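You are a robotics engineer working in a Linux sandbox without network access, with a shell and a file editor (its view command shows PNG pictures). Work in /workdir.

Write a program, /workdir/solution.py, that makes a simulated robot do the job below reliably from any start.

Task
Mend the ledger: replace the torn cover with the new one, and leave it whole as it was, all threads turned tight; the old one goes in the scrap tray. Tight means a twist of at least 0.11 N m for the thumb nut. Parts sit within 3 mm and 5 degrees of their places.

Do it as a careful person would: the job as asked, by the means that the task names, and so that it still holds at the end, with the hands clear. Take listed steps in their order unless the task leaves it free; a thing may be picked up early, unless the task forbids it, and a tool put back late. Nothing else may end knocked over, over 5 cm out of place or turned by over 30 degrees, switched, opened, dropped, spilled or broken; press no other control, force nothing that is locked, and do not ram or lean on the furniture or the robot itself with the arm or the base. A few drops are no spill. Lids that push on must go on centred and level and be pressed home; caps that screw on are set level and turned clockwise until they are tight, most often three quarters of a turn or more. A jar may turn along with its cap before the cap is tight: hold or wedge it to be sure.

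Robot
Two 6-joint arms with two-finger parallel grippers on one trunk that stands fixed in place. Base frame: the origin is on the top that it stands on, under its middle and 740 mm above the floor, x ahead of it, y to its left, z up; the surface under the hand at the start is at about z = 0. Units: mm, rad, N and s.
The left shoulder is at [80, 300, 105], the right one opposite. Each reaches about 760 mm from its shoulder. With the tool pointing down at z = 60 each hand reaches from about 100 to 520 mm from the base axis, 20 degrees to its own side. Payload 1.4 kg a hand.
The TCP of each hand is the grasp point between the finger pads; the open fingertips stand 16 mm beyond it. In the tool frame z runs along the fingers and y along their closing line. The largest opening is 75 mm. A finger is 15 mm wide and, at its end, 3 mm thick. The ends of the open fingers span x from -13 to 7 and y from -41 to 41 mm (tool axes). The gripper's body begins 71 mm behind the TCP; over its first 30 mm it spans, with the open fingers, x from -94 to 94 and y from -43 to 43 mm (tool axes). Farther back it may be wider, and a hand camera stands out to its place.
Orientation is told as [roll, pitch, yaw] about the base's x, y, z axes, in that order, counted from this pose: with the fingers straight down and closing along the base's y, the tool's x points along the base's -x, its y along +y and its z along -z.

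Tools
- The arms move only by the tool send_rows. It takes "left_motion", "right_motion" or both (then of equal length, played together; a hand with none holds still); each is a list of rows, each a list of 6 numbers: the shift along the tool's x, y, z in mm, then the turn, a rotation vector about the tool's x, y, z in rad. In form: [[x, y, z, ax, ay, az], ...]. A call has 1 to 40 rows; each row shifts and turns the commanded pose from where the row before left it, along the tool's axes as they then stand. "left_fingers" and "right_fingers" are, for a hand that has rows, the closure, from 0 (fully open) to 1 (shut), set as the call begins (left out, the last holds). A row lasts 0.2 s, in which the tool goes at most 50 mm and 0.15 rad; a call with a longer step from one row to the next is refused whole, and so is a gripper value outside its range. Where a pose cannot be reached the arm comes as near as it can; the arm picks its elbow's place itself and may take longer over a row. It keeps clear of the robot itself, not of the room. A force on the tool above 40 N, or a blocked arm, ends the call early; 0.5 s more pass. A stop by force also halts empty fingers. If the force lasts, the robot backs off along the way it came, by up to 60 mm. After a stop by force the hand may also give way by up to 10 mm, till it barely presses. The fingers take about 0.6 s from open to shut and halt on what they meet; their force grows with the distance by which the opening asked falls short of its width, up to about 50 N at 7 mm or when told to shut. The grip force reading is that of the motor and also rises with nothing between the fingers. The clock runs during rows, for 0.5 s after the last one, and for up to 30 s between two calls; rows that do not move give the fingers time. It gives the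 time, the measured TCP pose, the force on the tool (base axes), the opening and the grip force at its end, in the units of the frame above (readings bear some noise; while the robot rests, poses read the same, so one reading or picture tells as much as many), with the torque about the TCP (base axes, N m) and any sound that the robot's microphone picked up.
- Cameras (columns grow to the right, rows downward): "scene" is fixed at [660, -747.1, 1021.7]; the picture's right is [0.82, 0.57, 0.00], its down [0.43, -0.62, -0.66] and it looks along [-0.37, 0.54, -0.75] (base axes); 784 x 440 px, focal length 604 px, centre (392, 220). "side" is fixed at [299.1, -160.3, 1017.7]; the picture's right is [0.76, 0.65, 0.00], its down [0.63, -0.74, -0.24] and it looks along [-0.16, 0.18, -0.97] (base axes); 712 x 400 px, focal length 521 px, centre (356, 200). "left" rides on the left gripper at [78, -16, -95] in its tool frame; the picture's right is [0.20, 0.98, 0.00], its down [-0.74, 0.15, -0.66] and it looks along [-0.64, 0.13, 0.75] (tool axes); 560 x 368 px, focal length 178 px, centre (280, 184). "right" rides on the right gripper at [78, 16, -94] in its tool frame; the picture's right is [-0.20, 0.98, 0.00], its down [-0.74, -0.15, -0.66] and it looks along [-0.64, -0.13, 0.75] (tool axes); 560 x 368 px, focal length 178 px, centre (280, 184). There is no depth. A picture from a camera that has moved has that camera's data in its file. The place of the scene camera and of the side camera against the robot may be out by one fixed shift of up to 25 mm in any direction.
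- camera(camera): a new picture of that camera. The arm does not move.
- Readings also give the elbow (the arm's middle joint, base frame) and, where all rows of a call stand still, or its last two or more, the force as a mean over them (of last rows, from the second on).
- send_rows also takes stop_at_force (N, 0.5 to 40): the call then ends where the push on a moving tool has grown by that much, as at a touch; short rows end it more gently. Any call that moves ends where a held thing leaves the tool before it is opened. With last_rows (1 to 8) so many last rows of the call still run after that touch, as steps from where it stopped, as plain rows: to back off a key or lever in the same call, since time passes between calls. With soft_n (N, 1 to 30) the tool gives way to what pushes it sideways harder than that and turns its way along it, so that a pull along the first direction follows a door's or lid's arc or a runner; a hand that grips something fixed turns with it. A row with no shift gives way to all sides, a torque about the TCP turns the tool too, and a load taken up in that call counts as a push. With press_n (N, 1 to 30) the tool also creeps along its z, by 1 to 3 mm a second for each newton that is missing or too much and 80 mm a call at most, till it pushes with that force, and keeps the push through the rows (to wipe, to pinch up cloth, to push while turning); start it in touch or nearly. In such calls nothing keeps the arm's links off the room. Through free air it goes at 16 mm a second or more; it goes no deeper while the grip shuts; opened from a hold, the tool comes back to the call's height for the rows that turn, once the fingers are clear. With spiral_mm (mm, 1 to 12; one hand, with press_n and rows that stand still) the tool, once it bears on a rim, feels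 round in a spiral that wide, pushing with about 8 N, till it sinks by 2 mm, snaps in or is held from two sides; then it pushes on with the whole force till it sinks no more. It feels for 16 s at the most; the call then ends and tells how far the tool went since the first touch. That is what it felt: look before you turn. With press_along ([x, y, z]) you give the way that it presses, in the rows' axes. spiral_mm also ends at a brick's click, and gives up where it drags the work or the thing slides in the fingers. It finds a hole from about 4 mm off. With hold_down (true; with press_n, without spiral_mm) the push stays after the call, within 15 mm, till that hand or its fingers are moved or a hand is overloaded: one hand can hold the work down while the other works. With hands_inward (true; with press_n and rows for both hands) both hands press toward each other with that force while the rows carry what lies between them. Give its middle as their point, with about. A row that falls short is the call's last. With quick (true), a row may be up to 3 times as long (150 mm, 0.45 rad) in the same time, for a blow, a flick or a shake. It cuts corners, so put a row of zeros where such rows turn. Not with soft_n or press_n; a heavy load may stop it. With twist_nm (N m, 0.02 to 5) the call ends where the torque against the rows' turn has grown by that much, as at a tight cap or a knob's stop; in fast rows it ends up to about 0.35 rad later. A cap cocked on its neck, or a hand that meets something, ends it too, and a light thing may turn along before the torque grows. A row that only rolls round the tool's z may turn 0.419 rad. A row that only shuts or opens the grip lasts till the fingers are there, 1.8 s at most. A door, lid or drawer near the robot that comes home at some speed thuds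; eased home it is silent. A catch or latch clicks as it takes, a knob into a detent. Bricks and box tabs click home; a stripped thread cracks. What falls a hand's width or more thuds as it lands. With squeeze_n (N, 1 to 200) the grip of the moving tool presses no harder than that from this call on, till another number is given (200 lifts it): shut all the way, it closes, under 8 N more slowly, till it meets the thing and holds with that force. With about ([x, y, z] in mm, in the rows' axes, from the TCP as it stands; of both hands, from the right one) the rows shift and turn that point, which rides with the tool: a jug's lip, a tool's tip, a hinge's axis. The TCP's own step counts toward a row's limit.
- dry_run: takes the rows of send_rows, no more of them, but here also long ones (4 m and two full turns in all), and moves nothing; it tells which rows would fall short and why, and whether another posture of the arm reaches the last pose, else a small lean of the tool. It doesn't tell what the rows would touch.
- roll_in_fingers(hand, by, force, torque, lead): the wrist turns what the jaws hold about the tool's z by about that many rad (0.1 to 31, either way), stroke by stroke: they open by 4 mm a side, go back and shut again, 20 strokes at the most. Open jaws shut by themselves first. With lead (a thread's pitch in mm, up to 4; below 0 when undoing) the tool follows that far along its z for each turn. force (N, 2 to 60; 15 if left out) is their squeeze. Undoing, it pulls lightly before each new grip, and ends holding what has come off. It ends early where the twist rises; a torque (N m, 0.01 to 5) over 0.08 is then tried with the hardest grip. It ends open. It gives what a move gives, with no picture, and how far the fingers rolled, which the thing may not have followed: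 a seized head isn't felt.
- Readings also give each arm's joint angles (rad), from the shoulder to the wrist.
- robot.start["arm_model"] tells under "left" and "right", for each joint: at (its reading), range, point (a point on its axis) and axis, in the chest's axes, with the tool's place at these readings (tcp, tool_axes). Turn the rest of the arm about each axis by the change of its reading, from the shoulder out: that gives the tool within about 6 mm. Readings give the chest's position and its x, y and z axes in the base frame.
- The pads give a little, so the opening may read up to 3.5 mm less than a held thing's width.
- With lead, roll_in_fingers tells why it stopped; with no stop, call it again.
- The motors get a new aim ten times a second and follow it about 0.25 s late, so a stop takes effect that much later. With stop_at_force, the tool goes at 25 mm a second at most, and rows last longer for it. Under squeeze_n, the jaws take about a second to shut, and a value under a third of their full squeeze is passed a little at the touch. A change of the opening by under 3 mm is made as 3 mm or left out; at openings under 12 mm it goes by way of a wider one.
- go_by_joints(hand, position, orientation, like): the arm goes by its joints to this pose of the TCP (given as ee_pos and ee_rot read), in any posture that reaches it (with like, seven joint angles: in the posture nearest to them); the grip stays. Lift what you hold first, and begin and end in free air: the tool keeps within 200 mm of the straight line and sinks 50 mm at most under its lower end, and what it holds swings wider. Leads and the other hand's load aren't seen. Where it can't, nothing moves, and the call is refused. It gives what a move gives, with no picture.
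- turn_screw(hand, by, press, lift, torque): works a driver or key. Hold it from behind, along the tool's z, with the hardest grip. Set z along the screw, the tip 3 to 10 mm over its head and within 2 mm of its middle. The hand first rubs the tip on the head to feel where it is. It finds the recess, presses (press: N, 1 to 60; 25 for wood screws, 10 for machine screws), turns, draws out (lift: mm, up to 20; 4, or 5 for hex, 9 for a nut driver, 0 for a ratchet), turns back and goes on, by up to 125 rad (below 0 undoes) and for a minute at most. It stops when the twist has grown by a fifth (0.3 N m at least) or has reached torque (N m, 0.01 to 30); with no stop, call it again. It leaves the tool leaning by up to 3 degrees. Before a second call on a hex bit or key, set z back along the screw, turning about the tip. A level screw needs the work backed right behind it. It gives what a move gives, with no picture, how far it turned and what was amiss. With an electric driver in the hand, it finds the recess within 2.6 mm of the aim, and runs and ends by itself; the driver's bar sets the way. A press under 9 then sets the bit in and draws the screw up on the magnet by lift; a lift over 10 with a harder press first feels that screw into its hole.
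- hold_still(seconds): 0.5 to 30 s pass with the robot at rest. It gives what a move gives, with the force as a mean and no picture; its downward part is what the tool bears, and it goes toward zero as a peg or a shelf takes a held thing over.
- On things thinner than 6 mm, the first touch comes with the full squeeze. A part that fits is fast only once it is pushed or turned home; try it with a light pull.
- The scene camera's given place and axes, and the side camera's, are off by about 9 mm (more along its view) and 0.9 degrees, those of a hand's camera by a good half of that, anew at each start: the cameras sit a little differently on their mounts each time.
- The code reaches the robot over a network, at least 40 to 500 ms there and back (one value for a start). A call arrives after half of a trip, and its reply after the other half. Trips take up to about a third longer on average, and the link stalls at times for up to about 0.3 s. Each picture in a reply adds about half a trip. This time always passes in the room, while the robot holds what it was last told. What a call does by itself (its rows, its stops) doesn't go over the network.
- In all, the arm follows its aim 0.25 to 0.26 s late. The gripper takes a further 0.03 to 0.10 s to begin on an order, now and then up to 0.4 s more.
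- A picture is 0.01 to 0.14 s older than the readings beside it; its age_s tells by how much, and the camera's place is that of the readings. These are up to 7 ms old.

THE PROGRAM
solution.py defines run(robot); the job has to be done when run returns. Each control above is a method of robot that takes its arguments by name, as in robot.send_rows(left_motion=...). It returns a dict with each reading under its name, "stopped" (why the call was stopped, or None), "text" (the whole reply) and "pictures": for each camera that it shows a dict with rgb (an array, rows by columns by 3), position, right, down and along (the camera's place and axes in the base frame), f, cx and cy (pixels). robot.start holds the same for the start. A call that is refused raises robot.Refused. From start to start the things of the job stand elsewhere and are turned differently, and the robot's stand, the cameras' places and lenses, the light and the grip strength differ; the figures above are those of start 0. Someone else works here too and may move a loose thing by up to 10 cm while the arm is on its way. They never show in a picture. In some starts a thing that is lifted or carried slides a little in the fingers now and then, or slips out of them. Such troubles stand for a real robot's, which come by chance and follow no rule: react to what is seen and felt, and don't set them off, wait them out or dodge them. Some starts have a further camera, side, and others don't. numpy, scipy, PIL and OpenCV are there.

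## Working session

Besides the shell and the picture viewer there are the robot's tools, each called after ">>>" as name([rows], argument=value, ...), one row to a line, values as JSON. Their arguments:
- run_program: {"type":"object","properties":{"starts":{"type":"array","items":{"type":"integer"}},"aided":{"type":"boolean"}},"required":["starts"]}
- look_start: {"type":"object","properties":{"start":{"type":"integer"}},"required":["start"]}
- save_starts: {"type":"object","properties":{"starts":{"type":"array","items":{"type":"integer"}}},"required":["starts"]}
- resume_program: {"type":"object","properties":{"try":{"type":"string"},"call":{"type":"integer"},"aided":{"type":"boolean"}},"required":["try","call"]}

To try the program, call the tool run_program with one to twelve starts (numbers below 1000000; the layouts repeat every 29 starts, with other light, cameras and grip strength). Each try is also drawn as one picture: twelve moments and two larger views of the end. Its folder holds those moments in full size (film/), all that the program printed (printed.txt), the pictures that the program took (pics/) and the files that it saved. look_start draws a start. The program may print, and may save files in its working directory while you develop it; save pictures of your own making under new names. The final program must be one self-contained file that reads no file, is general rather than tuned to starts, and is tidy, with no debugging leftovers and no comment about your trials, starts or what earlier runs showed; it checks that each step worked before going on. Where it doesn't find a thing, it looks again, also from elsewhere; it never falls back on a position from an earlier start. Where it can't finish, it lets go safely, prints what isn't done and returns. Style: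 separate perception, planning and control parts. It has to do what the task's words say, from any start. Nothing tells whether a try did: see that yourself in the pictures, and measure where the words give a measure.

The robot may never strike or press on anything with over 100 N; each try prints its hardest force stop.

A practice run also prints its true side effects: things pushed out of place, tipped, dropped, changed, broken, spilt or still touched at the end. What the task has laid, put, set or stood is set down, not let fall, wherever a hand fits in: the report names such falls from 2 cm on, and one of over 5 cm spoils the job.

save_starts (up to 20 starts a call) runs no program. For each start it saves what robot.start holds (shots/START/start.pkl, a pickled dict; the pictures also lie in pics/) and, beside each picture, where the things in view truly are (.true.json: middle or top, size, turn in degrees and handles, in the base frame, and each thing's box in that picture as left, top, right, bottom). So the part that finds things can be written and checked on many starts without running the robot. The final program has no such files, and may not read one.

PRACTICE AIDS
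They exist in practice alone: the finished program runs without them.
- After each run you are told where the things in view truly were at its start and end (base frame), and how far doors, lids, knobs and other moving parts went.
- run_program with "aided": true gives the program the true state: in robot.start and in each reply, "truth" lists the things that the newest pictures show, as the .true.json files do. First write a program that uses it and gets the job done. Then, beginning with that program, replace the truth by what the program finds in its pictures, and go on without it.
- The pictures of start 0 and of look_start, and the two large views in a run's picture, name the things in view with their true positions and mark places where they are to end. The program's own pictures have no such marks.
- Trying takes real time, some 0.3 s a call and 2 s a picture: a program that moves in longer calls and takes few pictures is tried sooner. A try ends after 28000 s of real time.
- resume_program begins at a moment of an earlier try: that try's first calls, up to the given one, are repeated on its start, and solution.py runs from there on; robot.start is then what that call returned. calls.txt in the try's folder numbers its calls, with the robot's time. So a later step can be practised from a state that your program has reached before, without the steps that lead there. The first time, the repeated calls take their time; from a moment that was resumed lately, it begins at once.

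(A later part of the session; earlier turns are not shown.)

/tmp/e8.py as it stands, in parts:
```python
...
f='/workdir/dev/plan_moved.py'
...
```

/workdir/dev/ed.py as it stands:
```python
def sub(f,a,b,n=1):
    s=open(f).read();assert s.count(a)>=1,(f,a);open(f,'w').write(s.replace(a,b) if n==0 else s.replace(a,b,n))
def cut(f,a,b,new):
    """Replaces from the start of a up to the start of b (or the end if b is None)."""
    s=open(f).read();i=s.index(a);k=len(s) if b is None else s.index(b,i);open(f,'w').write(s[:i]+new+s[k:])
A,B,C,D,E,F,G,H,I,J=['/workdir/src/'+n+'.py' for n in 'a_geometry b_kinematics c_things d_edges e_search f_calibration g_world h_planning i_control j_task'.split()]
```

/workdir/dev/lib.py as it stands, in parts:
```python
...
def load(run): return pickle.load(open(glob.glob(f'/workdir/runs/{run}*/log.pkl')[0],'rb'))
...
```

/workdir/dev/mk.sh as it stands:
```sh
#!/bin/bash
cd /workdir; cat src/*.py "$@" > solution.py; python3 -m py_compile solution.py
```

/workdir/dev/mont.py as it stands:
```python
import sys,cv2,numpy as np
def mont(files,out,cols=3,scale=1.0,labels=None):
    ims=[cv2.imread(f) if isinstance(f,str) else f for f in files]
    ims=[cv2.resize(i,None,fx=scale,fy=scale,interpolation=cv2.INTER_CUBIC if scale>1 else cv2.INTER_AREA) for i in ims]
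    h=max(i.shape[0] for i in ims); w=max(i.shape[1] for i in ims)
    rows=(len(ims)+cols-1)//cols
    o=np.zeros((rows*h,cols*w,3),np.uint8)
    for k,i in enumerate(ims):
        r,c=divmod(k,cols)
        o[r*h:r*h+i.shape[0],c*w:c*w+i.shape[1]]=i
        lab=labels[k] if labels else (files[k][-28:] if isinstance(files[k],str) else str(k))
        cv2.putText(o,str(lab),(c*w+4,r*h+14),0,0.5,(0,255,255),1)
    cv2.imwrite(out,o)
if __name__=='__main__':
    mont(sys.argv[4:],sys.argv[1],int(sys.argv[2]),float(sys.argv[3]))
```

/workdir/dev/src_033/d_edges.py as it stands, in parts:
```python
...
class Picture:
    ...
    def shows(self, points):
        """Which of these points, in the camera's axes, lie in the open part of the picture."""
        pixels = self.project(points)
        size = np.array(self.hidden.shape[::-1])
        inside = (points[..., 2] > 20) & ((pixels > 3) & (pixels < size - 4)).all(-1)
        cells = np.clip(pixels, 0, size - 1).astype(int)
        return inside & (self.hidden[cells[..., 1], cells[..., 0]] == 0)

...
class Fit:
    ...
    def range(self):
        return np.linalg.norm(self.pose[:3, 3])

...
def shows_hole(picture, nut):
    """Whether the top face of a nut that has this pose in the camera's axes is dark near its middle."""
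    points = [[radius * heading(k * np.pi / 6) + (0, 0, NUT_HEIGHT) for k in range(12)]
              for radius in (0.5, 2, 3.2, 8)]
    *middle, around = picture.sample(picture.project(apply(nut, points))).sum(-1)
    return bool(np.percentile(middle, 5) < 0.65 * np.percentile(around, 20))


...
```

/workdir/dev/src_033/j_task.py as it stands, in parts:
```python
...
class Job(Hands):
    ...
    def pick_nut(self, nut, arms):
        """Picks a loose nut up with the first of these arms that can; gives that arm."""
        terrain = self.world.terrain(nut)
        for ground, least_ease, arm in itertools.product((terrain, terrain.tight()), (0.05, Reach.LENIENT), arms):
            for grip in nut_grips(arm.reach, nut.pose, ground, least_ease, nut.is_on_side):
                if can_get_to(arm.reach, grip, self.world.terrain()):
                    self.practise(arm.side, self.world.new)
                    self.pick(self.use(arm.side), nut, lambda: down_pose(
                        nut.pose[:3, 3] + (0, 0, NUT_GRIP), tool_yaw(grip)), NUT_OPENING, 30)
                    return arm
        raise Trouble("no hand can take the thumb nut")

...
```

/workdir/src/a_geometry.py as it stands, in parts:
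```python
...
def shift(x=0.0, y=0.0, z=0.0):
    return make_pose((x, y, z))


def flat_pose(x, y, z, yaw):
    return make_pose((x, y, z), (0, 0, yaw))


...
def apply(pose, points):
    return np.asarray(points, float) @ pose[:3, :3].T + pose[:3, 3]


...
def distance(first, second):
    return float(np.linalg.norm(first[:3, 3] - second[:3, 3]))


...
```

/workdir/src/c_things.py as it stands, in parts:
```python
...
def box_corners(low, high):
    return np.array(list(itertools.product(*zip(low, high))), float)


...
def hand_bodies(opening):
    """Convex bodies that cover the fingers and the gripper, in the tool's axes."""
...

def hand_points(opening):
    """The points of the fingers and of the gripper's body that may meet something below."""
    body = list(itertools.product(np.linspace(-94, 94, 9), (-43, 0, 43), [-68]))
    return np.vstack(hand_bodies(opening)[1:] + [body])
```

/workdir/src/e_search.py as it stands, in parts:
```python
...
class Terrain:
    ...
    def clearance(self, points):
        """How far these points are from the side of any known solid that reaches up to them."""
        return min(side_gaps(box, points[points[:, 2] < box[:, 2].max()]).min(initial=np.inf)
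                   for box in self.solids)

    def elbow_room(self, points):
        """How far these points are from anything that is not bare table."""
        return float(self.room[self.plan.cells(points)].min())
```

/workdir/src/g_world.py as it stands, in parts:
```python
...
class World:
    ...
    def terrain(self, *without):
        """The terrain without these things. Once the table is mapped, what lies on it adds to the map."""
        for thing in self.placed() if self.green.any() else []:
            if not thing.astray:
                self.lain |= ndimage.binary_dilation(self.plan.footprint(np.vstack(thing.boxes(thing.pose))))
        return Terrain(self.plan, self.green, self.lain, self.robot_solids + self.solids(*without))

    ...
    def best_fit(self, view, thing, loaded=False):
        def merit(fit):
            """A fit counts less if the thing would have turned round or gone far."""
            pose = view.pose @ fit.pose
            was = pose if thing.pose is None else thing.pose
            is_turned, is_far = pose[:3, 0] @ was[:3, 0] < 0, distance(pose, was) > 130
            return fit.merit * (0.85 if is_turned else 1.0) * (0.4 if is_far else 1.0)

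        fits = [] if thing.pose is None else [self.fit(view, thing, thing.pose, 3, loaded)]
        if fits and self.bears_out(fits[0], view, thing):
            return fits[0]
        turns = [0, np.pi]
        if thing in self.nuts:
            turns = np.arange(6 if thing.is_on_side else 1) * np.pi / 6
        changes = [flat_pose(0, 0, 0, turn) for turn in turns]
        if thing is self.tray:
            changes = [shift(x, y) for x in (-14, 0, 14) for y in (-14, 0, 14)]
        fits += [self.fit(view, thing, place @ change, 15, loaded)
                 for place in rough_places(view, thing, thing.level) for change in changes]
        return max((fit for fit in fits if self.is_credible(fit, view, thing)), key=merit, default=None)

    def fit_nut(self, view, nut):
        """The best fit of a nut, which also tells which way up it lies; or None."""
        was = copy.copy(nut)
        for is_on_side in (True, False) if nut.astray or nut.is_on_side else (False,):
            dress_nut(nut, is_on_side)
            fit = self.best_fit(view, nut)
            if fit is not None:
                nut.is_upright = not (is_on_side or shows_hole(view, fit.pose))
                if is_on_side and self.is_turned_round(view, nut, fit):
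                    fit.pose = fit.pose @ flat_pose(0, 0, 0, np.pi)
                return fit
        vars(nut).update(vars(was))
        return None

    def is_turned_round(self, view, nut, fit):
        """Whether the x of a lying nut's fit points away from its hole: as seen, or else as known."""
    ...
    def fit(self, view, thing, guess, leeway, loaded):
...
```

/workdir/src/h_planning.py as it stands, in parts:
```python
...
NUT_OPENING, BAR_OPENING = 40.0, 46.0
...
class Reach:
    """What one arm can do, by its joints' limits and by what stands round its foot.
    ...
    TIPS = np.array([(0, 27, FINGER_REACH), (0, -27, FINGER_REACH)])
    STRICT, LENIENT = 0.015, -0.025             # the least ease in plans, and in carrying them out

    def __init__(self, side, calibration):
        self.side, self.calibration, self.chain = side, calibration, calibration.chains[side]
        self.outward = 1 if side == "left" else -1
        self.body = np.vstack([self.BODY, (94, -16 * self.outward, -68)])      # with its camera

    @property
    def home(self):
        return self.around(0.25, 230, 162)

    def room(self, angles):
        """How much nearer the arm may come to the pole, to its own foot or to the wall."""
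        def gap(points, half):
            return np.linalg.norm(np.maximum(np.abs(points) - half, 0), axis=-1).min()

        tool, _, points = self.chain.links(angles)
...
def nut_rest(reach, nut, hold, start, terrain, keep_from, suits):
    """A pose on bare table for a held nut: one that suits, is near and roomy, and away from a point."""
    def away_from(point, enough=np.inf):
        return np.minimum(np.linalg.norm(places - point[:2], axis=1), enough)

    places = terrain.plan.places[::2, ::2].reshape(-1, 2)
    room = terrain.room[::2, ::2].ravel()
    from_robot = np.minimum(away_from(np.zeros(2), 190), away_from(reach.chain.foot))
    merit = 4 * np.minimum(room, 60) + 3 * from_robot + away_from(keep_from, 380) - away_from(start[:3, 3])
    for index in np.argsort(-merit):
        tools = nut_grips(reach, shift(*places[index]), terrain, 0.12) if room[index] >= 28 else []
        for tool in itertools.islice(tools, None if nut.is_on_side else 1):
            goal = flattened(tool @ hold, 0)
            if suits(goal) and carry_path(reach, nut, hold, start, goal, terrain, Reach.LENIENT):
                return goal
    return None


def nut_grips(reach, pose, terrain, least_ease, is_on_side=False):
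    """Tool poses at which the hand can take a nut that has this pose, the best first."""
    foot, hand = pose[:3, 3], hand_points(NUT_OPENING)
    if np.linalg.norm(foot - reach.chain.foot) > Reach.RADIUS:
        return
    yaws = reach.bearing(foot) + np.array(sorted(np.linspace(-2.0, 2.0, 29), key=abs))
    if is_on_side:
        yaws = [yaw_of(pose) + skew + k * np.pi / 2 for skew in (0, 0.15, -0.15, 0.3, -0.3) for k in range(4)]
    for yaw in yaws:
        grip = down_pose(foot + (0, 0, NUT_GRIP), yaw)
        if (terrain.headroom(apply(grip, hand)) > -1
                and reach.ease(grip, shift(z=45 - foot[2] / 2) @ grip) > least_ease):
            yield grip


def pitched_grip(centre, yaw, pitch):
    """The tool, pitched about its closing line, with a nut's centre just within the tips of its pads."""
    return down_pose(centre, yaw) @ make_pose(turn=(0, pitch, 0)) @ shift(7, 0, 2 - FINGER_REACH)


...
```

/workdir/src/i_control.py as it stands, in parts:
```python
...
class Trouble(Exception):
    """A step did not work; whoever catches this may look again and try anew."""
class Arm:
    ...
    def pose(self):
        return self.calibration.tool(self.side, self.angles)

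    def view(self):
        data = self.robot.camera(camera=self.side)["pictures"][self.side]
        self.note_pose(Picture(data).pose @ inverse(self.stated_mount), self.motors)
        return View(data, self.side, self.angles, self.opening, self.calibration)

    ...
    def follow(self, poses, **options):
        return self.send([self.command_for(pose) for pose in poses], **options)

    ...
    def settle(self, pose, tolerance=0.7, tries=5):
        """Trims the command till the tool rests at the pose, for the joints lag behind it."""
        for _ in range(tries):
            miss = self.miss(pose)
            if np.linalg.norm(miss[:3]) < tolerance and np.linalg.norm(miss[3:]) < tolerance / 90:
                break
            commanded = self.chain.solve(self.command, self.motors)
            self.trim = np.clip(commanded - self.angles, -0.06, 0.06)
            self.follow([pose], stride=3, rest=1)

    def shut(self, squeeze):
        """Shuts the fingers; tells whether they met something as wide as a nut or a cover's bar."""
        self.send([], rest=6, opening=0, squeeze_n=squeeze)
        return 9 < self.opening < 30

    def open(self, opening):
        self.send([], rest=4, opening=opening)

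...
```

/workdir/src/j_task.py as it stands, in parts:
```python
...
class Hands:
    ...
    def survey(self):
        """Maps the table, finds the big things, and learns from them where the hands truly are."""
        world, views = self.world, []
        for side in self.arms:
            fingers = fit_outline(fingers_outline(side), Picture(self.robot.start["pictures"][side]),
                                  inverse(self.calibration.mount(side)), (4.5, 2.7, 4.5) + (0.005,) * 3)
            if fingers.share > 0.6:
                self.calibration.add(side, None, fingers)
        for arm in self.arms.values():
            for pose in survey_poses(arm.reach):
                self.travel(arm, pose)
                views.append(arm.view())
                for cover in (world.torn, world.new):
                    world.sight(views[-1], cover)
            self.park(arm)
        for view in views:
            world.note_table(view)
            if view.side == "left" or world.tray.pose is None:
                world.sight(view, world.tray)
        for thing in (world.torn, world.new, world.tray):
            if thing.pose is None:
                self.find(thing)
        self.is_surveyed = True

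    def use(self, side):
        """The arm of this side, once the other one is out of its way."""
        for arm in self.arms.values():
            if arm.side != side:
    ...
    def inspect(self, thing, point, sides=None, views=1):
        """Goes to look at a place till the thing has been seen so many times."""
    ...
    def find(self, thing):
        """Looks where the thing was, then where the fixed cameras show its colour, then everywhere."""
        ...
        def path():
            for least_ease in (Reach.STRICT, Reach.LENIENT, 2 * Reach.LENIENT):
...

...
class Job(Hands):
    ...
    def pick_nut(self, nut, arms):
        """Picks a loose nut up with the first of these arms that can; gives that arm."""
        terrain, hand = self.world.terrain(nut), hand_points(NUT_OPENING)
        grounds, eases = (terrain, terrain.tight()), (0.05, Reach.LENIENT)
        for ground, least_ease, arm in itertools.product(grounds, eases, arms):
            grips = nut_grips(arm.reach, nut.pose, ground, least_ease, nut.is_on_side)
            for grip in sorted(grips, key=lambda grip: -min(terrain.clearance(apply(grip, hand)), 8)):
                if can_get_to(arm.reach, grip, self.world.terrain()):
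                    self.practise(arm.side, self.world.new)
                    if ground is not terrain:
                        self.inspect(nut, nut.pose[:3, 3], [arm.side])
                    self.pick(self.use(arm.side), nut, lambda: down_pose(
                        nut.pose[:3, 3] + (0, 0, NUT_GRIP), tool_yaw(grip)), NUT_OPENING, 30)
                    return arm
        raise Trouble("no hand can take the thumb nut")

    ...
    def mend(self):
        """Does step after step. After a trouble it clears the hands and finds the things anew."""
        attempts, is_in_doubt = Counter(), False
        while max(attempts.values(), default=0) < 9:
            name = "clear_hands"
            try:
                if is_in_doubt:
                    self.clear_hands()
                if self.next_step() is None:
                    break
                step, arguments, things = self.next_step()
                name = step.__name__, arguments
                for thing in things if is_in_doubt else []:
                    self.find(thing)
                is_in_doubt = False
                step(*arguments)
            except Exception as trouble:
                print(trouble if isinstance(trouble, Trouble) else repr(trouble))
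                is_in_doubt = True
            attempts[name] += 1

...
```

```bash
cd /workdir && python - <<'E'
import sys
sys.path.insert(0,'dev')
from ed import *
sub(G,'''        turns = [0, np.pi]
        if thing in self.nuts:
            turns = np.arange(6 if thing.is_on_side else 1) * np.pi / 6
        changes = [flat_pose(0, 0, 0, turn) for turn in turns]
        if thing is self.tray:
''','''        changes = [flat_pose(0, 0, 0, turn) @ shift(x) for turn in (0, np.pi) for x in (0, -20)]
        if thing in self.nuts:
            changes = [flat_pose(0, 0, 0, k * np.pi / 6) for k in range(6 if thing.is_on_side else 1)]
        if thing is self.tray:
''')
sub(G,'''            if fit is not None:
                nut.is_upright = not (is_on_side or shows_hole(view, fit.pose))
                if is_on_side and self.is_turned_round(view, nut, fit):
                    fit.pose = fit.pose @ flat_pose(0, 0, 0, np.pi)
                return fit
''','''            if fit is None:
                continue
            if not is_on_side:
                is_top_shown = view.shows(apply(fit.pose, box_corners((-3, -3, 12), (3, 3, 14)))).all()
                nut.is_upright = not shows_hole(view, fit.pose) if is_top_shown else was.is_upright
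            elif self.is_turned_round(view, nut, fit):
                fit.pose = fit.pose @ flat_pose(0, 0, 0, np.pi)
            return fit
''')
sub(D,'''< 0.65 * np.percentile(around, 20)''','''< 0.58 * np.percentile(around, 20)''')
sub(F,'''    @property
    def oddness(self):''','''    def has_seen(self, side, landmark):
        return any((sighting[0], sighting[-1]) == (side, landmark) for sighting in self.sightings)

    @property
    def oddness(self):''')
sub(J,'''                self.find(thing)
        self.is_surveyed = True
''','''                self.find(thing)
        for side in self.arms:      # a landmark that both have seen makes the two arms agree
            if not self.calibration.has_seen(side, world.torn.landmark):
                self.inspect(world.torn, world.torn.pose[:3, 3], [side], views=2)
        self.is_surveyed = True
''')
E
cd dev && cat > forces.py <<'E'
from lib import *
import os
rows=[]
for run in sys.argv[1:]:
  for d in sorted(glob.glob(f'/workdir/runs/{run}*')):
    L=pickle.load(open(d+'/log.pkl','rb'));big=[]
    for i,(n,k,r) in enumerate(L):
        if n!='send_rows': continue
        h='left' if 'left_motion' in k else 'right';f=np.array(r.get(h+'_mean force',r[h+'_contact_force']));m=np.array(k[h+'_motion'])
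        rest=0
        while rest<len(m) and np.abs(m[-1-rest]).max()<.11 and np.abs(m[-1-rest,3:]).max()<.002: rest+=1
        if 'twist_nm' in k or 'squeeze_n' in k: continue
        rows.append((rest,np.linalg.norm(f)))
        if np.linalg.norm(f)>8.5: big.append('%d:r%d %.0f(z%.0f)'%(i,rest,np.linalg.norm(f),f[2]))
    print(os.path.basename(d),*big)
rows=np.array(rows)
for r in range(4): print(r,np.percentile(rows[rows[:,0]==r,1],[50,90,99,99.9]))
E
python forces.py 041 037
```

```text
041_start100
041_start108
041_start109
041_start110
041_start114 304:r1 13(z12) 305:r1 19(z18) 306:r1 22(z22) 307:r1 20(z20) 308:r1 23(z23) 309:r0 24(z23) 311:r4 23(z23)
041_start88
041_start89
041_start90
041_start91
041_start92
041_start93
041_start96
037_start52
037_start53
037_start54
037_start55
037_start56
037_start57
037_start58
037_start59
037_start60
037_start61
037_start62
037_start63
0 [ 1.48  2.92  4.51 16.64]
1 [ 1.36  2.74  6.24 21.24]
2 [1.4  2.48 4.13 5.72]
3 [2.9  5.45 7.36 7.72]
```

```bash
cd /workdir && python - <<'E'
import sys
sys.path.insert(0,'dev')
from ed import *
sub(I,'''            self.follow([pose], stride=3, rest=1)

    def shut''','''            self.follow([pose], stride=3, rest=1)
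            if np.linalg.norm(self.force) > 12 and distance(pose, self.pose) > 5:
                self.trim = np.zeros(6)
                raise Trouble(f"something is in the way of the {self.side} hand")

    def shut''')
sub(J,'''                for thing in things if is_in_doubt else []:
                    self.find(thing)
                is_in_doubt = False
                step(*arguments)
''','''                if is_in_doubt:
                    for thing in things:
                        self.find(thing)
                    is_in_doubt = False
                    continue
                step(*arguments)
''')
sub(C,'''def hand_points(opening):
    """The points of the fingers and of the gripper's body that may meet something below."""
    body = list(itertools.product(np.linspace(-94, 94, 9), (-43, 0, 43), [-68]))
    return np.vstack(hand_bodies(opening)[1:] + [body])
''','''def hand_points(opening):
    """The points of the fingers and of the gripper's body that may meet something below."""
    body = list(itertools.product(np.linspace(-94, 94, 9), (-43, 0, 43), [-68]))
    return np.vstack(hand_bodies(opening)[1:] + [body])


def pitched_hand_points(opening):
    """The same for a pitched hand, whose body comes so low that it may meet a thin wall."""
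    body = list(itertools.product(np.linspace(-94, 94, 39), np.linspace(-43, 43, 19), [-68]))
    back = list(itertools.product((-94, 100), np.linspace(-50, 50, 21), (-120, -100)))
    fingers = np.vstack(hand_bodies(opening)[1:])
    return np.vstack([fingers[fingers[:, 2] < 0], body, back])
''')
sub(H,'''    foot, hand = pose[:3, 3], hand_points(NUT_OPENING)
    if np.linalg.norm(foot - reach.chain.foot) > Reach.RADIUS or terrain.elbow_room(foot) < 20:
        return None
    hand = np.vstack([hand[hand[:, 2] < 0], box_corners((-94, -50, -120), (100, 50, -100))])
''','''    foot = pose[:3, 3]
    if np.linalg.norm(foot - reach.chain.foot) > Reach.RADIUS or terrain.elbow_room(foot) < 20:
        return None
    hand = pitched_hand_points(NUT_OPENING)
''')
E
dev/mk.sh dev/debug.py; awk 'length>110' src/*.py; cd dev; timeout 570 python plan_all.py | cut -c1-200 | grep -oE "^ ?[0-9]+|\[[^]]*s\]|NO.*" | tr '\n' ' '
```

```text
 0 [90,120 5s] [180,0 10s]  1 [410,0 10s] [400,10 4s]  2 [110,490 3s] [460,120 2s]  3 [130,-150 10s] [420,370 3s]  4 [150,-110 6s] [410,380 0s]  5 [480,90 27s] [480,90 17s]  6 [450,120 3s] [460,90 0s]  7 [210,140 0s] [90,140 2s]  8 [440,60 8s] [440,70 3s]  9 [150,-120 5s] [150,-120 1s] 10 [410,150 4s] [410,150 1s] 11 [450,70 6s] [450,70 2s] 12 [130,-140 33s] [130,-140 29s] 13 [130,-150 11s] [170,-160 8s] 14 [450,130 5s] [450,140 0s] 15 [180,140 0s] [190,-10 7s] 16 [450,140 12s] [450,140 4s] 17 [460,50 21s] [460,50 9s] 18 [410,110 4s] [410,110 1s] 19 [190,140 0s] [480,350 2s] 20 [140,-130 22s] [470,410 21s] 21 [110,480 3s] [480,140 2s] 22 [440,170 9s] [440,170 3s] 23 [420,90 5s] [420,90 4s] 24 [470,70 19s] [470,70 8s] 25 [150,-170 18s] [150,-170 15s] 26 [180,140 1s] [140,130 5s] 27 [370,-50 9s] [370,-50 5s] 28 [430,20 6s] [430,20 3s] 
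```

```bash
cd /workdir/dev && cat > nudges.py <<'E'
from lib import *
import os,re
for run in sys.argv[1:]:
  for d in sorted(glob.glob(f'/workdir/runs/{run}*')):
    L=pickle.load(open(d+'/log.pkl','rb'));last=None;T=open(d+'/trace.txt').read().split('\n');li=0
    for i,(n,k,r) in enumerate(L):
        for t in r.get('truth') or []:
            if t['name']=='scrap tray':
                now=np.r_[t['centre'][:2],t['yaw']]
                if last is not None and np.abs(now-last).max()>.7:
                    print(os.path.basename(d),li,'->',i,last,now,[l[:3]+l[6:20] for l in T if re.match(r' *\d+ ==',l) and li-4<=int(l[:3])<=i][-4:]);last=now
                if last is None: last=now
                li=i
E
python nudges.py 041 037 036
```

```text
041_start108 81 -> 82 [305. 395.  90.] [303. 398.  89.] [' 78 set_down t=23']
041_start109 79 -> 80 [255. 245.  90.] [254. 246.  90.] [' 76 set_down t=23']
041_start110 85 -> 86 [255. 245.  90.] [254. 246.  90.] [' 82 set_down t=23']
041_start114 309 -> 310 [305. 195.  90.] [305. 194.  90.] ['310 clear_hands t']
041_start114 310 -> 311 [305. 194.  90.] [304. 196.  90.] ['310 clear_hands t']
037_start52 87 -> 88 [255. 245.  90.] [252. 248.  89.] [' 84 set_down t=27']
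036_start47 115 -> 116 [255. 345.  90.] [254. 345.  90.] ['112 set_down t=33']
036_start47 298 -> 299 [254. 345.  90.] [254. 346.  90.] []
```

```bash
cd /workdir && python - <<'E'
import sys
sys.path.insert(0,'dev')
from ed import *
sub(H,'''        for tool in itertools.islice(tools, None if nut.is_on_side else 1):
''','''        tools = (tool for tool in tools if finger_room(tool, terrain) > 9)
        for tool in itertools.islice(tools, None if nut.is_on_side else 1):
''')
sub(H,'''def pitched_grip(''','''def finger_room(tool, terrain):
    """How far the fingers round a nut are from the side of anything, even if the arm droops."""
    hand = hand_points(NUT_OPENING)
    hand[hand[:, 2] < 0, 2] += 4
    return terrain.clearance(apply(tool, hand))


def pitched_grip(''')
sub(J,'''        terrain, hand = self.world.terrain(nut), hand_points(NUT_OPENING)
''','''        terrain = self.world.terrain(nut)
''')
sub(J,'''key=lambda grip: -min(terrain.clearance(apply(grip, hand)), 8)):''','''key=lambda grip: -min(finger_room(grip, terrain), 8)):''')
E
dev/mk.sh dev/debug.py; awk 'length>110' src/*.py; cd dev; timeout 575 python plan_all.py | cut -c1-200
```

```text
 0 f485 l4.0 [90,120 5s] (160,130 r60) l4.0 [180,0 10s] (190,160 r28) L | R(260,-165 r45) L | ok ok views [5, 5]
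 1 f480 l4.0 [410,0 10s] (200,100 r45) l4.0 [400,10 4s] (310,90 r55) L | R | ok ok views [5, 5]
 2 f510 l4.0 [110,490 3s] (250,250 r45) l4.0 [460,120 2s] (450,200 r60) L | R(245,-135 r51) L | ok ok views [5, 5]
 3 f455 l4.0 [130,-150 9s] (160,110 r35) l4.0 [420,370 2s] (380,100 r40) L | R | ok ok views [5, 5]
 4 f445 l4.0 [150,-110 6s] (150,110 r35) l4.0 [410,380 0s] (250,390 r40) L | R(245,-180 r25) L | ok ok views [5, 5]
 5 f520 l4.0 [480,90 27s] (250,50 r45) l4.0 [480,90 17s] (360,40 r55) L | R | ok ok views [5, 5]
 6 f520 l4.0 [450,120 4s] (390,120 r60) l4.0 [460,90 0s] (460,90 r60) L | R(275,-180 r45) L | ok ok views [5, 5]
 7 f495 l4.0 [210,140 0s] (180,130 r60) l4.0 [90,140 2s] (460,170 r32) L | R(185,-135 r28) L | ok ok views [5, 5]
 8 f520 l3.6 [440,60 8s] (120,130 r55) l4.0 [440,70 3s] (380,70 r60) L | R | ok ok views [5, 5]
 9 f440 l4.0 [150,-120 5s] (160,100 r45) l4.0 [150,-120 1s] (380,100 r45) L | R | ok ok views [5, 5]
10 f470 l4.0 [410,150 4s] (220,200 r45) l4.0 [410,150 1s] (370,170 r63) L | L | ok ok views [5, 5]
11 f510 l4.0 [450,70 6s] (90,140 r51) l4.0 [450,70 3s] (390,130 r65) L | R(275,-195 r59) L | ok ok views [5, 5]
12 f495 l4.0 [130,-140 32s] (320,140 r55) l4.0 [130,-140 28s] (390,100 r63) L | R | ok ok views [5, 5]
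13 f455 l4.0 [130,-150 10s] (260,100 r45) l4.0 [170,-160 8s] (360,90 r55) L | R | ok ok views [5, 5]
14 f510 l4.0 [450,130 5s] (380,130 r60) l4.0 [450,140 0s] (450,140 r55) L | R | ok ok views [5, 5]
15 f475 l4.0 [180,140 0s] (160,130 r60) l4.0 [190,-10 6s] (230,150 r40) L | R(245,-180 r38) L | ok ok views [5, 5]
16 f505 l4.0 [450,140 12s] (150,120 r69) l4.0 [450,140 4s] (230,140 r55) L | R | ok ok views [5, 5]
17 f515 l4.0 [460,50 20s] (120,130 r55) l4.0 [460,50 8s] (390,30 r65) L | R | ok ok views [5, 5]
18 f460 l4.0 [410,110 3s] (320,200 r45) l4.0 [410,110 1s] (400,180 r60) L | L | ok ok views [5, 5]
19 f510 l4.0 [190,140 0s] (180,130 r62) l4.0 [480,350 2s] (470,170 r36) L | R(245,-180 r38) L | ok ok views [5, 5]
20 f500 l4.0 [140,-130 21s] (200,140 r55) l4.0 [470,410 21s] (350,140 r50) L | R | ok ok views [5, 5]
21 f520 l4.0 [110,480 3s] (250,250 r34) l4.0 [480,140 2s] (470,220 r50) L | R(200,-105 r50) L | ok ok views [5, 5]
22 f480 l4.0 [440,170 9s] (160,100 r40) l4.0 [440,170 3s] (420,90 r60) L | R | ok ok views [5, 5]
23 f475 l4.0 [420,90 5s] (260,100 r43) l4.0 [420,90 3s] (360,80 r61) L | R | ok ok views [5, 5]
24 f505 l4.0 [470,70 19s] (120,130 r55) l4.0 [470,70 8s] (420,30 r65) L | R | ok ok views [5, 5]
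25 f480 l4.0 [150,-170 18s] (120,130 r55) l4.0 [150,-170 14s] (420,40 r55) L | R | ok ok views [5, 5]
26 f520 l4.0 [180,140 1s] (220,130 r62) l4.0 [140,130 5s] (330,150 r45) L | R(245,-210 r25) L | ok ok views [5, 5]
27 f515 l4.0 [370,-50 9s] (180,40 r51) l4.0 [370,-50 5s] (330,20 r61) L | R | ok ok views [5, 5]
28 f490 l4.0 [430,20 6s] (90,140 r50) l4.0 [430,20 3s] (430,120 r60) L | R | ok ok views [5, 5]
```

>>> run_program(starts=[116,119,120,123,128,131,134,135,136,137,139,143], aided=true)

```text
start 116: the program ran to its end; ended at 1206 s after 434 calls; force stops 0; side effects: none; picture: runs/042_start116/film.png
truly, at the start (base frame, mm): post-bound ledger middle [343.0, 62.0, 23.0], turned 98.0 degrees; new cover middle [252.0, -244.0, 6.0], turned -20.0 degrees; thumb nut middle [403.0, 141.0, 46.0], turned 98.0 degrees; thumb nut middle [264.0, 121.0, 46.0], turned 98.0 degrees; torn cover middle [343.0, 62.0, 33.0], turned 98.0 degrees; scrap top [305.0, 295.0, 4.0], turned 90.0 degrees; scrap tray middle [305.0, 295.0, 14.0], turned 90.0 degrees; pocket volume middle [305.0, -434.0, 62.0], turned 90.0 degrees; pocket volume middle [305.0, -488.0, 62.0], turned 90.0 degrees; sorting stand middle [305.0, -515.0, 19.0], turned 90.0 degrees; pocket volume middle [305.0, -542.0, 62.0], turned -90.0 degrees; pocket volume middle [305.0, -596.0, 62.0], turned 90.0 degrees
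truly, at the end (base frame, mm): post-bound ledger middle [344.0, 64.0, 23.0], turned 97.0 degrees; new cover middle [344.0, 65.0, 33.0], turned 97.0 degrees; thumb nut middle [405.0, 142.0, 46.0], turned -158.0 degrees; thumb nut middle [266.0, 124.0, 46.0], turned -155.0 degrees; torn cover middle [309.0, 291.0, 10.0], turned 90.0 degrees; scrap top [305.0, 295.0, 4.0], turned 90.0 degrees; pocket volume middle [305.0, -434.0, 62.0], turned 90.0 degrees; pocket volume middle [305.0, -488.0, 62.0], turned 90.0 degrees; scrap tray middle [305.0, 295.0, 14.0], turned 90.0 degrees; pocket volume middle [305.0, -542.0, 62.0], turned -90.0 degrees; sorting stand middle [305.0, -515.0, 19.0], turned 90.0 degrees; pocket volume middle [305.0, -596.0, 62.0], turned 90.0 degrees; teak book case middle [285.0, -760.0, 40.0], turned 90.0 degrees
the torn cover slipped from the left hand
the nut does not take on its thread
The ledger is mended.
calls 435 sim 1206 real 1059 troubles 2

start 119: the program ran to its end; ended at 1131 s after 408 calls; force stops 0; side effects: none; picture: runs/042_start119/film.png
truly, at the start (base frame, mm): post-bound ledger middle [284.0, -14.0, 23.0], turned 85.0 degrees; new cover middle [279.0, -272.0, 6.0], turned 161.0 degrees; thumb nut middle [360.0, 50.0, 46.0], turned 85.0 degrees; thumb nut middle [220.0, 61.0, 46.0], turned 85.0 degrees; torn cover middle [284.0, -14.0, 33.0], turned 85.0 degrees; scrap top [255.0, 245.0, 4.0], turned 90.0 degrees; scrap tray middle [255.0, 245.0, 14.0], turned 90.0 degrees; pocket volume middle [255.0, -484.0, 62.0], turned 90.0 degrees; pocket volume middle [255.0, -538.0, 62.0], turned 90.0 degrees; sorting stand middle [255.0, -565.0, 19.0], turned 90.0 degrees; pocket volume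 middle [255.0, -592.0, 62.0], turned -90.0 degrees; pocket volume middle [255.0, -646.0, 62.0], turned 90.0 degrees
truly, at the end (base frame, mm): post-bound ledger middle [284.0, -19.0, 23.0], turned 83.0 degrees; new cover middle [283.0, -19.0, 33.0], turned 84.0 degrees; thumb nut middle [361.0, 42.0, 46.0], turned 91.0 degrees; thumb nut middle [222.0, 58.0, 46.0], turned -163.0 degrees; torn cover middle [255.0, 243.0, 10.0], turned 90.0 degrees; scrap top [255.0, 245.0, 4.0], turned 90.0 degrees; pocket volume middle [255.0, -484.0, 62.0], turned 90.0 degrees; scrap tray middle [255.0, 245.0, 14.0], turned 90.0 degrees; pocket volume middle [255.0, -538.0, 62.0], turned 90.0 degrees; pocket volume middle [255.0, -592.0, 62.0], turned -90.0 degrees; sorting stand middle [255.0, -565.0, 19.0], turned 90.0 degrees; pocket volume middle [255.0, -646.0, 62.0], turned 90.0 degrees
the thumb nut is not where it was
The ledger is mended.
calls 409 sim 1131 real 995 troubles 1

start 120: the program ran to its end; ended at 1254 s after 477 calls; force stops 0; side effects: none; picture: runs/042_start120/film.png
truly, at the start (base frame, mm): post-bound ledger middle [303.0, 22.0, 23.0], turned 96.0 degrees; new cover middle [288.0, -268.0, 6.0], turned -21.0 degrees; thumb nut middle [365.0, 99.0, 46.0], turned 96.0 degrees; thumb nut middle [226.0, 83.0, 46.0], turned 96.0 degrees; torn cover middle [303.0, 22.0, 33.0], turned 96.0 degrees; scrap top [255.0, 245.0, 4.0], turned 90.0 degrees; scrap tray middle [255.0, 245.0, 14.0], turned 90.0 degrees; pocket volume middle [255.0, -484.0, 62.0], turned 90.0 degrees; pocket volume middle [255.0, -538.0, 62.0], turned 90.0 degrees; sorting stand middle [255.0, -565.0, 19.0], turned 90.0 degrees; pocket volume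 middle [255.0, -592.0, 62.0], turned -90.0 degrees; pocket volume middle [255.0, -646.0, 62.0], turned 90.0 degrees
truly, at the end (base frame, mm): post-bound ledger middle [298.0, 24.0, 23.0], turned 98.0 degrees; new cover middle [298.0, 24.0, 33.0], turned 98.0 degrees; thumb nut middle [358.0, 103.0, 46.0], turned -141.0 degrees; thumb nut middle [219.0, 84.0, 46.0], turned 118.0 degrees; torn cover middle [254.0, 242.0, 10.0], turned 90.0 degrees; scrap top [255.0, 245.0, 4.0], turned 90.0 degrees; pocket volume middle [255.0, -484.0, 62.0], turned 90.0 degrees; scrap tray middle [255.0, 245.0, 14.0], turned 90.0 degrees; pocket volume middle [255.0, -538.0, 62.0], turned 90.0 degrees; pocket volume middle [255.0, -592.0, 62.0], turned -90.0 degrees; sorting stand middle [255.0, -565.0, 19.0], turned 90.0 degrees; pocket volume middle [255.0, -646.0, 62.0], turned 90.0 degrees
the nut does not take on its thread
The ledger is mended.
calls 478 sim 1254 real 1078 troubles 1

start 123: the program ran to its end; ended at 605 s after 235 calls; force stops 0; side effects: lg cover is still touched; picture: runs/042_start123/film.png
truly, at the start (base frame, mm): post-bound ledger middle [352.0, 44.0, 23.0], turned 110.0 degrees; new cover middle [297.0, -221.0, 6.0], turned -124.0 degrees; thumb nut middle [394.0, 133.0, 46.0], turned 110.0 degrees; thumb nut middle [262.0, 86.0, 46.0], turned 110.0 degrees; torn cover middle [352.0, 44.0, 33.0], turned 110.0 degrees; scrap top [305.0, 295.0, 4.0], turned 90.0 degrees; scrap tray middle [305.0, 295.0, 14.0], turned 90.0 degrees; pocket volume middle [305.0, -434.0, 62.0], turned 90.0 degrees; pocket volume middle [305.0, -488.0, 62.0], turned 90.0 degrees; sorting stand middle [305.0, -515.0, 19.0], turned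 90.0 degrees; pocket volume middle [305.0, -542.0, 62.0], turned -90.0 degrees; pocket volume middle [305.0, -596.0, 62.0], turned 90.0 degrees
truly, at the end (base frame, mm): post-bound ledger middle [350.0, 47.0, 23.0], turned 109.0 degrees; new cover middle [175.0, -126.0, 6.0], turned 36.0 degrees; thumb nut middle [476.0, 170.0, 7.0], turned 177.0 degrees; thumb nut middle [173.0, 130.0, 7.0], turned 107.0 degrees; torn cover middle [304.0, 291.0, 10.0], turned 90.0 degrees; scrap top [305.0, 295.0, 4.0], turned 90.0 degrees; pocket volume middle [305.0, -434.0, 62.0], turned 90.0 degrees; pocket volume middle [305.0, -488.0, 62.0], turned 90.0 degrees; pocket volume middle [305.0, -542.0, 62.0], turned -90.0 degrees; sorting stand middle [305.0, -515.0, 19.0], turned 90.0 degrees; pocket volume middle [305.0, -596.0, 62.0], turned 90.0 degrees; teak book case middle [285.0, -760.0, 40.0], turned 90.0 degrees
the left arm does not reach [ 202. -167.   10.]
the left hand has no clear way to [280. 358. 162.]
the left hand has no clear way to [280. 358. 162.]
the left hand has no clear way to [280. 358. 162.]
the left hand has no clear way to [280. 358. 162.]
the left hand has no clear way to [280. 358. 162.]
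the left hand has no clear way to [280. 358. 162.]
the left hand has no clear way to [280. 358. 162.]
the left hand has no clear way to [280. 358. 162.]
the left hand has no clear way to [280. 358. 162.]
Not done: the new cover is not on the ledger; the thumb nuts are not both tight on the new cover
calls 236 sim 605 real 522 troubles 10

start 128: the program ran to its end; ended at 1420 s after 502 calls; force stops 0; side effects: none; picture: runs/042_start128/film.png
truly, at the start (base frame, mm): post-bound ledger middle [257.0, 14.0, 23.0], turned 56.0 degrees; new cover middle [282.0, -265.0, 6.0], turned 74.0 degrees; thumb nut middle [354.0, 32.0, 46.0], turned 56.0 degrees; thumb nut middle [238.0, 110.0, 46.0], turned 56.0 degrees; torn cover middle [257.0, 14.0, 33.0], turned 56.0 degrees; scrap top [305.0, 295.0, 4.0], turned 90.0 degrees; scrap tray middle [305.0, 295.0, 14.0], turned 90.0 degrees; pocket volume middle [305.0, -434.0, 62.0], turned 90.0 degrees; pocket volume middle [305.0, -488.0, 62.0], turned 90.0 degrees; sorting stand middle [305.0, -515.0, 19.0], turned 90.0 degrees; pocket volume middle [305.0, -542.0, 62.0], turned -90.0 degrees
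truly, at the end (base frame, mm): post-bound ledger middle [253.0, 19.0, 23.0], turned 58.0 degrees; new cover middle [253.0, 19.0, 33.0], turned 58.0 degrees; thumb nut middle [349.0, 41.0, 46.0], turned 171.0 degrees; thumb nut middle [230.0, 115.0, 46.0], turned 84.0 degrees; torn cover middle [306.0, 292.0, 10.0], turned 90.0 degrees; scrap top [305.0, 295.0, 4.0], turned 90.0 degrees; pocket volume middle [305.0, -434.0, 62.0], turned 90.0 degrees; pocket volume middle [305.0, -488.0, 62.0], turned 90.0 degrees; scrap tray middle [305.0, 295.0, 14.0], turned 90.0 degrees; pocket volume middle [305.0, -542.0, 62.0], turned -90.0 degrees; sorting stand middle [305.0, -515.0, 19.0], turned 90.0 degrees; pocket volume middle [305.0, -596.0, 62.0], turned 90.0 degrees; teak book case middle [285.0, -760.0, 40.0], turned 90.0 degrees
the new cover does not go onto the posts
The ledger is mended.
calls 503 sim 1420 real 1203 troubles 1

start 131: the program ran to its end; ended at 1090 s after 364 calls; force stops 0; side effects: none; picture: runs/042_start131/film.png
truly, at the start (base frame, mm): post-bound ledger middle [344.0, 53.0, 23.0], turned 105.0 degrees; new cover middle [274.0, -251.0, 6.0], turned 87.0 degrees; thumb nut middle [393.0, 138.0, 46.0], turned 105.0 degrees; thumb nut middle [258.0, 101.0, 46.0], turned 105.0 degrees; torn cover middle [344.0, 53.0, 33.0], turned 105.0 degrees; scrap top [305.0, 295.0, 4.0], turned 90.0 degrees; scrap tray middle [305.0, 295.0, 14.0], turned 90.0 degrees; pocket volume middle [305.0, -434.0, 62.0], turned 90.0 degrees; pocket volume middle [305.0, -488.0, 62.0], turned 90.0 degrees; sorting stand middle [305.0, -515.0, 19.0], turned 90.0 degrees; pocket volume middle [305.0, -542.0, 62.0], turned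 -90.0 degrees; pocket volume middle [305.0, -596.0, 62.0], turned 90.0 degrees
truly, at the end (base frame, mm): post-bound ledger middle [351.0, 52.0, 23.0], turned 104.0 degrees; new cover middle [352.0, 52.0, 33.0], turned 104.0 degrees; thumb nut middle [403.0, 136.0, 46.0], turned 174.0 degrees; thumb nut middle [267.0, 103.0, 46.0], turned -149.0 degrees; torn cover middle [304.0, 291.0, 10.0], turned 90.0 degrees; scrap top [305.0, 295.0, 4.0], turned 90.0 degrees; pocket volume middle [305.0, -434.0, 62.0], turned 90.0 degrees; pocket volume middle [305.0, -488.0, 62.0], turned 90.0 degrees; scrap tray middle [305.0, 295.0, 14.0], turned 90.0 degrees; pocket volume middle [305.0, -542.0, 62.0], turned -90.0 degrees; sorting stand middle [305.0, -515.0, 19.0], turned 90.0 degrees; pocket volume middle [305.0, -596.0, 62.0], turned 90.0 degrees; teak book case middle [285.0, -760.0, 40.0], turned 90.0 degrees
The ledger is mended.
calls 365 sim 1090 real 960 troubles 0

start 134: the program ran to its end; ended at 1204 s after 394 calls; force stops 0; side effects: none; picture: runs/042_start134/film.png
truly, at the start (base frame, mm): post-bound ledger middle [223.0, 96.0, 23.0], turned 71.0 degrees; new cover middle [224.0, -163.0, 6.0], turned 86.0 degrees; thumb nut middle [312.0, 139.0, 46.0], turned 71.0 degrees; thumb nut middle [179.0, 184.0, 46.0], turned 71.0 degrees; torn cover middle [223.0, 96.0, 33.0], turned 71.0 degrees; scrap top [255.0, 345.0, 4.0], turned 90.0 degrees; pocket volume middle [255.0, -384.0, 62.0], turned 90.0 degrees; scrap tray middle [255.0, 345.0, 14.0], turned 90.0 degrees; pocket volume middle [255.0, -438.0, 62.0], turned 90.0 degrees; sorting stand middle [255.0, -465.0, 19.0], turned 90.0 degrees; pocket volume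 middle [255.0, -492.0, 62.0], turned -90.0 degrees
truly, at the end (base frame, mm): post-bound ledger middle [221.0, 98.0, 23.0], turned 72.0 degrees; new cover middle [221.0, 97.0, 33.0], turned 72.0 degrees; thumb nut middle [309.0, 142.0, 46.0], turned -175.0 degrees; thumb nut middle [176.0, 185.0, 46.0], turned -57.0 degrees; torn cover middle [254.0, 342.0, 10.0], turned 90.0 degrees; scrap top [255.0, 345.0, 4.0], turned 90.0 degrees; pocket volume middle [255.0, -384.0, 62.0], turned 90.0 degrees; pocket volume middle [255.0, -438.0, 62.0], turned 90.0 degrees; scrap tray middle [255.0, 345.0, 14.0], turned 90.0 degrees; pocket volume middle [255.0, -492.0, 62.0], turned -90.0 degrees; sorting stand middle [255.0, -465.0, 19.0], turned 90.0 degrees; pocket volume middle [255.0, -546.0, 62.0], turned 90.0 degrees; teak book case middle [235.0, -710.0, 40.0], turned 90.0 degrees
The ledger is mended.
calls 395 sim 1204 real 1049 troubles 0

start 135: the program ran to its end; ended at 1276 s after 432 calls; force stops 0; side effects: none; picture: runs/042_start135/film.png
truly, at the start (base frame, mm): post-bound ledger middle [357.0, 42.0, 23.0], turned 95.0 degrees; new cover middle [283.0, -216.0, 6.0], turned 42.0 degrees; thumb nut middle [421.0, 117.0, 46.0], turned 95.0 degrees; thumb nut middle [282.0, 106.0, 46.0], turned 95.0 degrees; torn cover middle [357.0, 42.0, 33.0], turned 95.0 degrees; scrap top [305.0, 295.0, 4.0], turned 90.0 degrees; scrap tray middle [305.0, 295.0, 14.0], turned 90.0 degrees; pocket volume middle [305.0, -434.0, 62.0], turned 90.0 degrees; pocket volume middle [305.0, -488.0, 62.0], turned 90.0 degrees; sorting stand middle [305.0, -515.0, 19.0], turned 90.0 degrees; pocket volume middle [305.0, -542.0, 62.0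], turned -90.0 degrees; pocket volume middle [305.0, -596.0, 62.0], turned 90.0 degrees
truly, at the end (base frame, mm): post-bound ledger middle [355.0, 44.0, 23.0], turned 96.0 degrees; new cover middle [356.0, 44.0, 33.0], turned 96.0 degrees; thumb nut middle [418.0, 120.0, 46.0], turned -139.0 degrees; thumb nut middle [279.0, 106.0, 46.0], turned -151.0 degrees; torn cover middle [306.0, 290.0, 10.0], turned 90.0 degrees; scrap top [305.0, 295.0, 4.0], turned 90.0 degrees; pocket volume middle [305.0, -434.0, 62.0], turned 90.0 degrees; pocket volume middle [305.0, -488.0, 62.0], turned 90.0 degrees; scrap tray middle [305.0, 295.0, 14.0], turned 90.0 degrees; pocket volume middle [305.0, -542.0, 62.0], turned -90.0 degrees; sorting stand middle [305.0, -515.0, 19.0], turned 90.0 degrees; pocket volume middle [305.0, -596.0, 62.0], turned 90.0 degrees; teak book case middle [285.0, -760.0, 40.0], turned 90.0 degrees
the thumb nut is not where it was
the thumb nut slipped from the left hand
The ledger is mended.
calls 433 sim 1276 real 1059 troubles 2

start 136: the program ran to its end; ended at 1068 s after 369 calls; force stops 0; side effects: none; picture: runs/042_start136/film.png
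truly, at the start (base frame, mm): post-bound ledger middle [279.0, 6.0, 23.0], turned 91.0 degrees; new cover middle [280.0, -255.0, 6.0], turned 116.0 degrees; thumb nut middle [349.0, 76.0, 46.0], turned 91.0 degrees; thumb nut middle [209.0, 75.0, 46.0], turned 91.0 degrees; torn cover middle [279.0, 6.0, 33.0], turned 91.0 degrees; scrap top [305.0, 295.0, 4.0], turned 90.0 degrees; scrap tray middle [305.0, 295.0, 14.0], turned 90.0 degrees; pocket volume middle [305.0, -434.0, 62.0], turned 90.0 degrees; pocket volume middle [305.0, -488.0, 62.0], turned 90.0 degrees; sorting stand middle [305.0, -515.0, 19.0], turned 90.0 degrees; pocket volume middle [305.0, -542.0, 62.0], turned -90.0 degrees; pocket volume middle [305.0, -596.0, 62.0], turned 90.0 degrees
truly, at the end (base frame, mm): post-bound ledger middle [281.0, 10.0, 23.0], turned 90.0 degrees; new cover middle [281.0, 9.0, 33.0], turned 90.0 degrees; thumb nut middle [350.0, 80.0, 46.0], turned 102.0 degrees; thumb nut middle [210.0, 79.0, 46.0], turned 90.0 degrees; torn cover middle [304.0, 291.0, 10.0], turned 90.0 degrees; scrap top [305.0, 295.0, 4.0], turned 90.0 degrees; pocket volume middle [305.0, -434.0, 62.0], turned 90.0 degrees; pocket volume middle [305.0, -488.0, 62.0], turned 90.0 degrees; scrap tray middle [305.0, 295.0, 14.0], turned 90.0 degrees; pocket volume middle [305.0, -542.0, 62.0], turned -90.0 degrees; sorting stand middle [305.0, -515.0, 19.0], turned 90.0 degrees; pocket volume middle [305.0, -596.0, 62.0], turned 90.0 degrees; teak book case middle [285.0, -760.0, 40.0], turned 90.0 degrees
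the thumb nut is not where it was
The ledger is mended.
calls 370 sim 1068 real 923 troubles 1

start 137: the program ran to its end; ended at 1121 s after 443 calls; force stops 0; side effects: none; picture: runs/042_start137/film.png
truly, at the start (base frame, mm): post-bound ledger middle [313.0, 140.0, 23.0], turned 96.0 degrees; new cover middle [228.0, -138.0, 6.0], turned -17.0 degrees; thumb nut middle [375.0, 217.0, 46.0], turned 96.0 degrees; thumb nut middle [236.0, 202.0, 46.0], turned 96.0 degrees; torn cover middle [313.0, 140.0, 33.0], turned 96.0 degrees; scrap top [305.0, 395.0, 4.0], turned 90.0 degrees; pocket volume middle [305.0, -334.0, 62.0], turned 90.0 degrees; pocket volume middle [305.0, -388.0, 62.0], turned 90.0 degrees; scrap tray middle [305.0, 395.0, 14.0], turned 90.0 degrees; pocket volume middle [305.0, -442.0, 62.0], turned -90.0 degrees; sorting stand middle [305.0, -415.0, 19.0], turned 90.0 degrees; pocket volume middle [305.0, -496.0, 62.0], turned 90.0 degrees; teak book case middle [285.0, -660.0, 40.0], turned 90.0 degrees
truly, at the end (base frame, mm): post-bound ledger middle [311.0, 143.0, 23.0], turned 96.0 degrees; new cover middle [312.0, 143.0, 33.0], turned 97.0 degrees; thumb nut middle [372.0, 220.0, 46.0], turned -163.0 degrees; thumb nut middle [233.0, 204.0, 46.0], turned -169.0 degrees; torn cover middle [307.0, 392.0, 10.0], turned 90.0 degrees; scrap top [305.0, 395.0, 4.0], turned 90.0 degrees; pocket volume middle [305.0, -334.0, 62.0], turned 90.0 degrees; pocket volume middle [305.0, -388.0, 62.0], turned 90.0 degrees; pocket volume middle [305.0, -442.0, 62.0], turned -90.0 degrees; sorting stand middle [305.0, -415.0, 19.0], turned 90.0 degrees; scrap tray middle [305.0, 395.0, 14.0], turned 90.0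 degrees; pocket volume middle [305.0, -496.0, 62.0], turned 90.0 degrees; teak book case middle [285.0, -660.0, 40.0], turned 90.0 degrees; picture card middle [-4.0, -660.0, 133.0], turned 90.0 degrees
the new cover slipped from the left hand
the nut does not take on its thread
The ledger is mended.
calls 444 sim 1121 real 990 troubles 2

start 139: the program ran to its end; ended at 874 s after 386 calls; force stops 0; side effects: none; picture: runs/042_start139/film.png
truly, at the start (base frame, mm): post-bound ledger middle [193.0, -13.0, 23.0], turned 71.0 degrees; new cover middle [264.0, -289.0, 6.0], turned -86.0 degrees; thumb nut middle [282.0, 31.0, 46.0], turned 71.0 degrees; thumb nut middle [149.0, 76.0, 46.0], turned 71.0 degrees; torn cover middle [193.0, -12.0, 33.0], turned 71.0 degrees; scrap top [255.0, 245.0, 4.0], turned 90.0 degrees; scrap tray middle [255.0, 245.0, 14.0], turned 90.0 degrees; pocket volume middle [255.0, -484.0, 62.0], turned 90.0 degrees; pocket volume middle [255.0, -538.0, 62.0], turned 90.0 degrees; sorting stand middle [255.0, -565.0, 19.0], turned 90.0 degrees; pocket volume middle [255.0, -592.0, 62.0], turned -90.0 degrees; pocket volume middle [255.0, -646.0, 62.0], turned 90.0 degrees
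truly, at the end (base frame, mm): post-bound ledger middle [192.0, -11.0, 23.0], turned 70.0 degrees; new cover middle [264.0, -289.0, 6.0], turned -86.0 degrees; thumb nut middle [361.0, 81.0, 7.0], turned 95.0 degrees; thumb nut middle [270.0, 101.0, 7.0], turned 103.0 degrees; torn cover middle [255.0, 241.0, 10.0], turned 90.0 degrees; scrap top [255.0, 245.0, 4.0], turned 90.0 degrees; pocket volume middle [255.0, -484.0, 62.0], turned 90.0 degrees; scrap tray middle [255.0, 245.0, 14.0], turned 90.0 degrees; pocket volume middle [255.0, -538.0, 62.0], turned 90.0 degrees; pocket volume middle [255.0, -592.0, 62.0], turned -90.0 degrees; sorting stand middle [255.0, -565.0, 19.0], turned 90.0 degrees; pocket volume middle [255.0, -646.0, 62.0], turned 90.0 degrees
the torn cover does not lie as it was put
the torn cover does not lie as it was put
the torn cover does not lie as it was put
the torn cover does not lie as it was put
the torn cover does not lie as it was put
the torn cover does not lie as it was put
the torn cover does not lie as it was put
the torn cover does not lie as it was put
the torn cover does not lie as it was put
Not done: the torn cover is not in the scrap tray; the new cover is not on the ledger; the thumb nuts are not both tight on the new cover
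calls 387 sim 874 real 672 troubles 9

start 143: the program ran to its end; ended at 1111 s after 392 calls; force stops 0; side effects: none; picture: runs/042_start143/film.png
truly, at the start (base frame, mm): post-bound ledger middle [198.0, -104.0, 23.0], turned 118.0 degrees; new cover middle [253.0, -378.0, 6.0], turned 93.0 degrees; thumb nut middle [227.0, -10.0, 46.0], turned 118.0 degrees; thumb nut middle [103.0, -76.0, 46.0], turned 118.0 degrees; torn cover middle [198.0, -104.0, 33.0], turned 118.0 degrees; scrap top [305.0, 195.0, 4.0], turned 90.0 degrees; scrap tray middle [305.0, 195.0, 14.0], turned 90.0 degrees; pocket volume middle [305.0, -534.0, 62.0], turned 90.0 degrees; sorting stand middle [305.0, -615.0, 19.0], turned 90.0 degrees
truly, at the end (base frame, mm): post-bound ledger middle [197.0, -100.0, 23.0], turned 118.0 degrees; new cover middle [197.0, -99.0, 33.0], turned 117.0 degrees; thumb nut middle [227.0, -6.0, 46.0], turned 150.0 degrees; thumb nut middle [103.0, -71.0, 46.0], turned -131.0 degrees; torn cover middle [301.0, 191.0, 10.0], turned 90.0 degrees; scrap top [305.0, 195.0, 4.0], turned 90.0 degrees; pocket volume middle [305.0, -534.0, 62.0], turned 90.0 degrees; scrap tray middle [305.0, 195.0, 14.0], turned 90.0 degrees; pocket volume middle [305.0, -588.0, 62.0], turned 90.0 degrees; sorting stand middle [305.0, -615.0, 19.0], turned 90.0 degrees; pocket volume middle [305.0, -642.0, 62.0], turned -90.0 degrees; pocket volume middle [305.0, -696.0, 62.0], turned 90.0 degrees
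The ledger is mended.
calls 393 sim 1111 real 976 troubles 0
```

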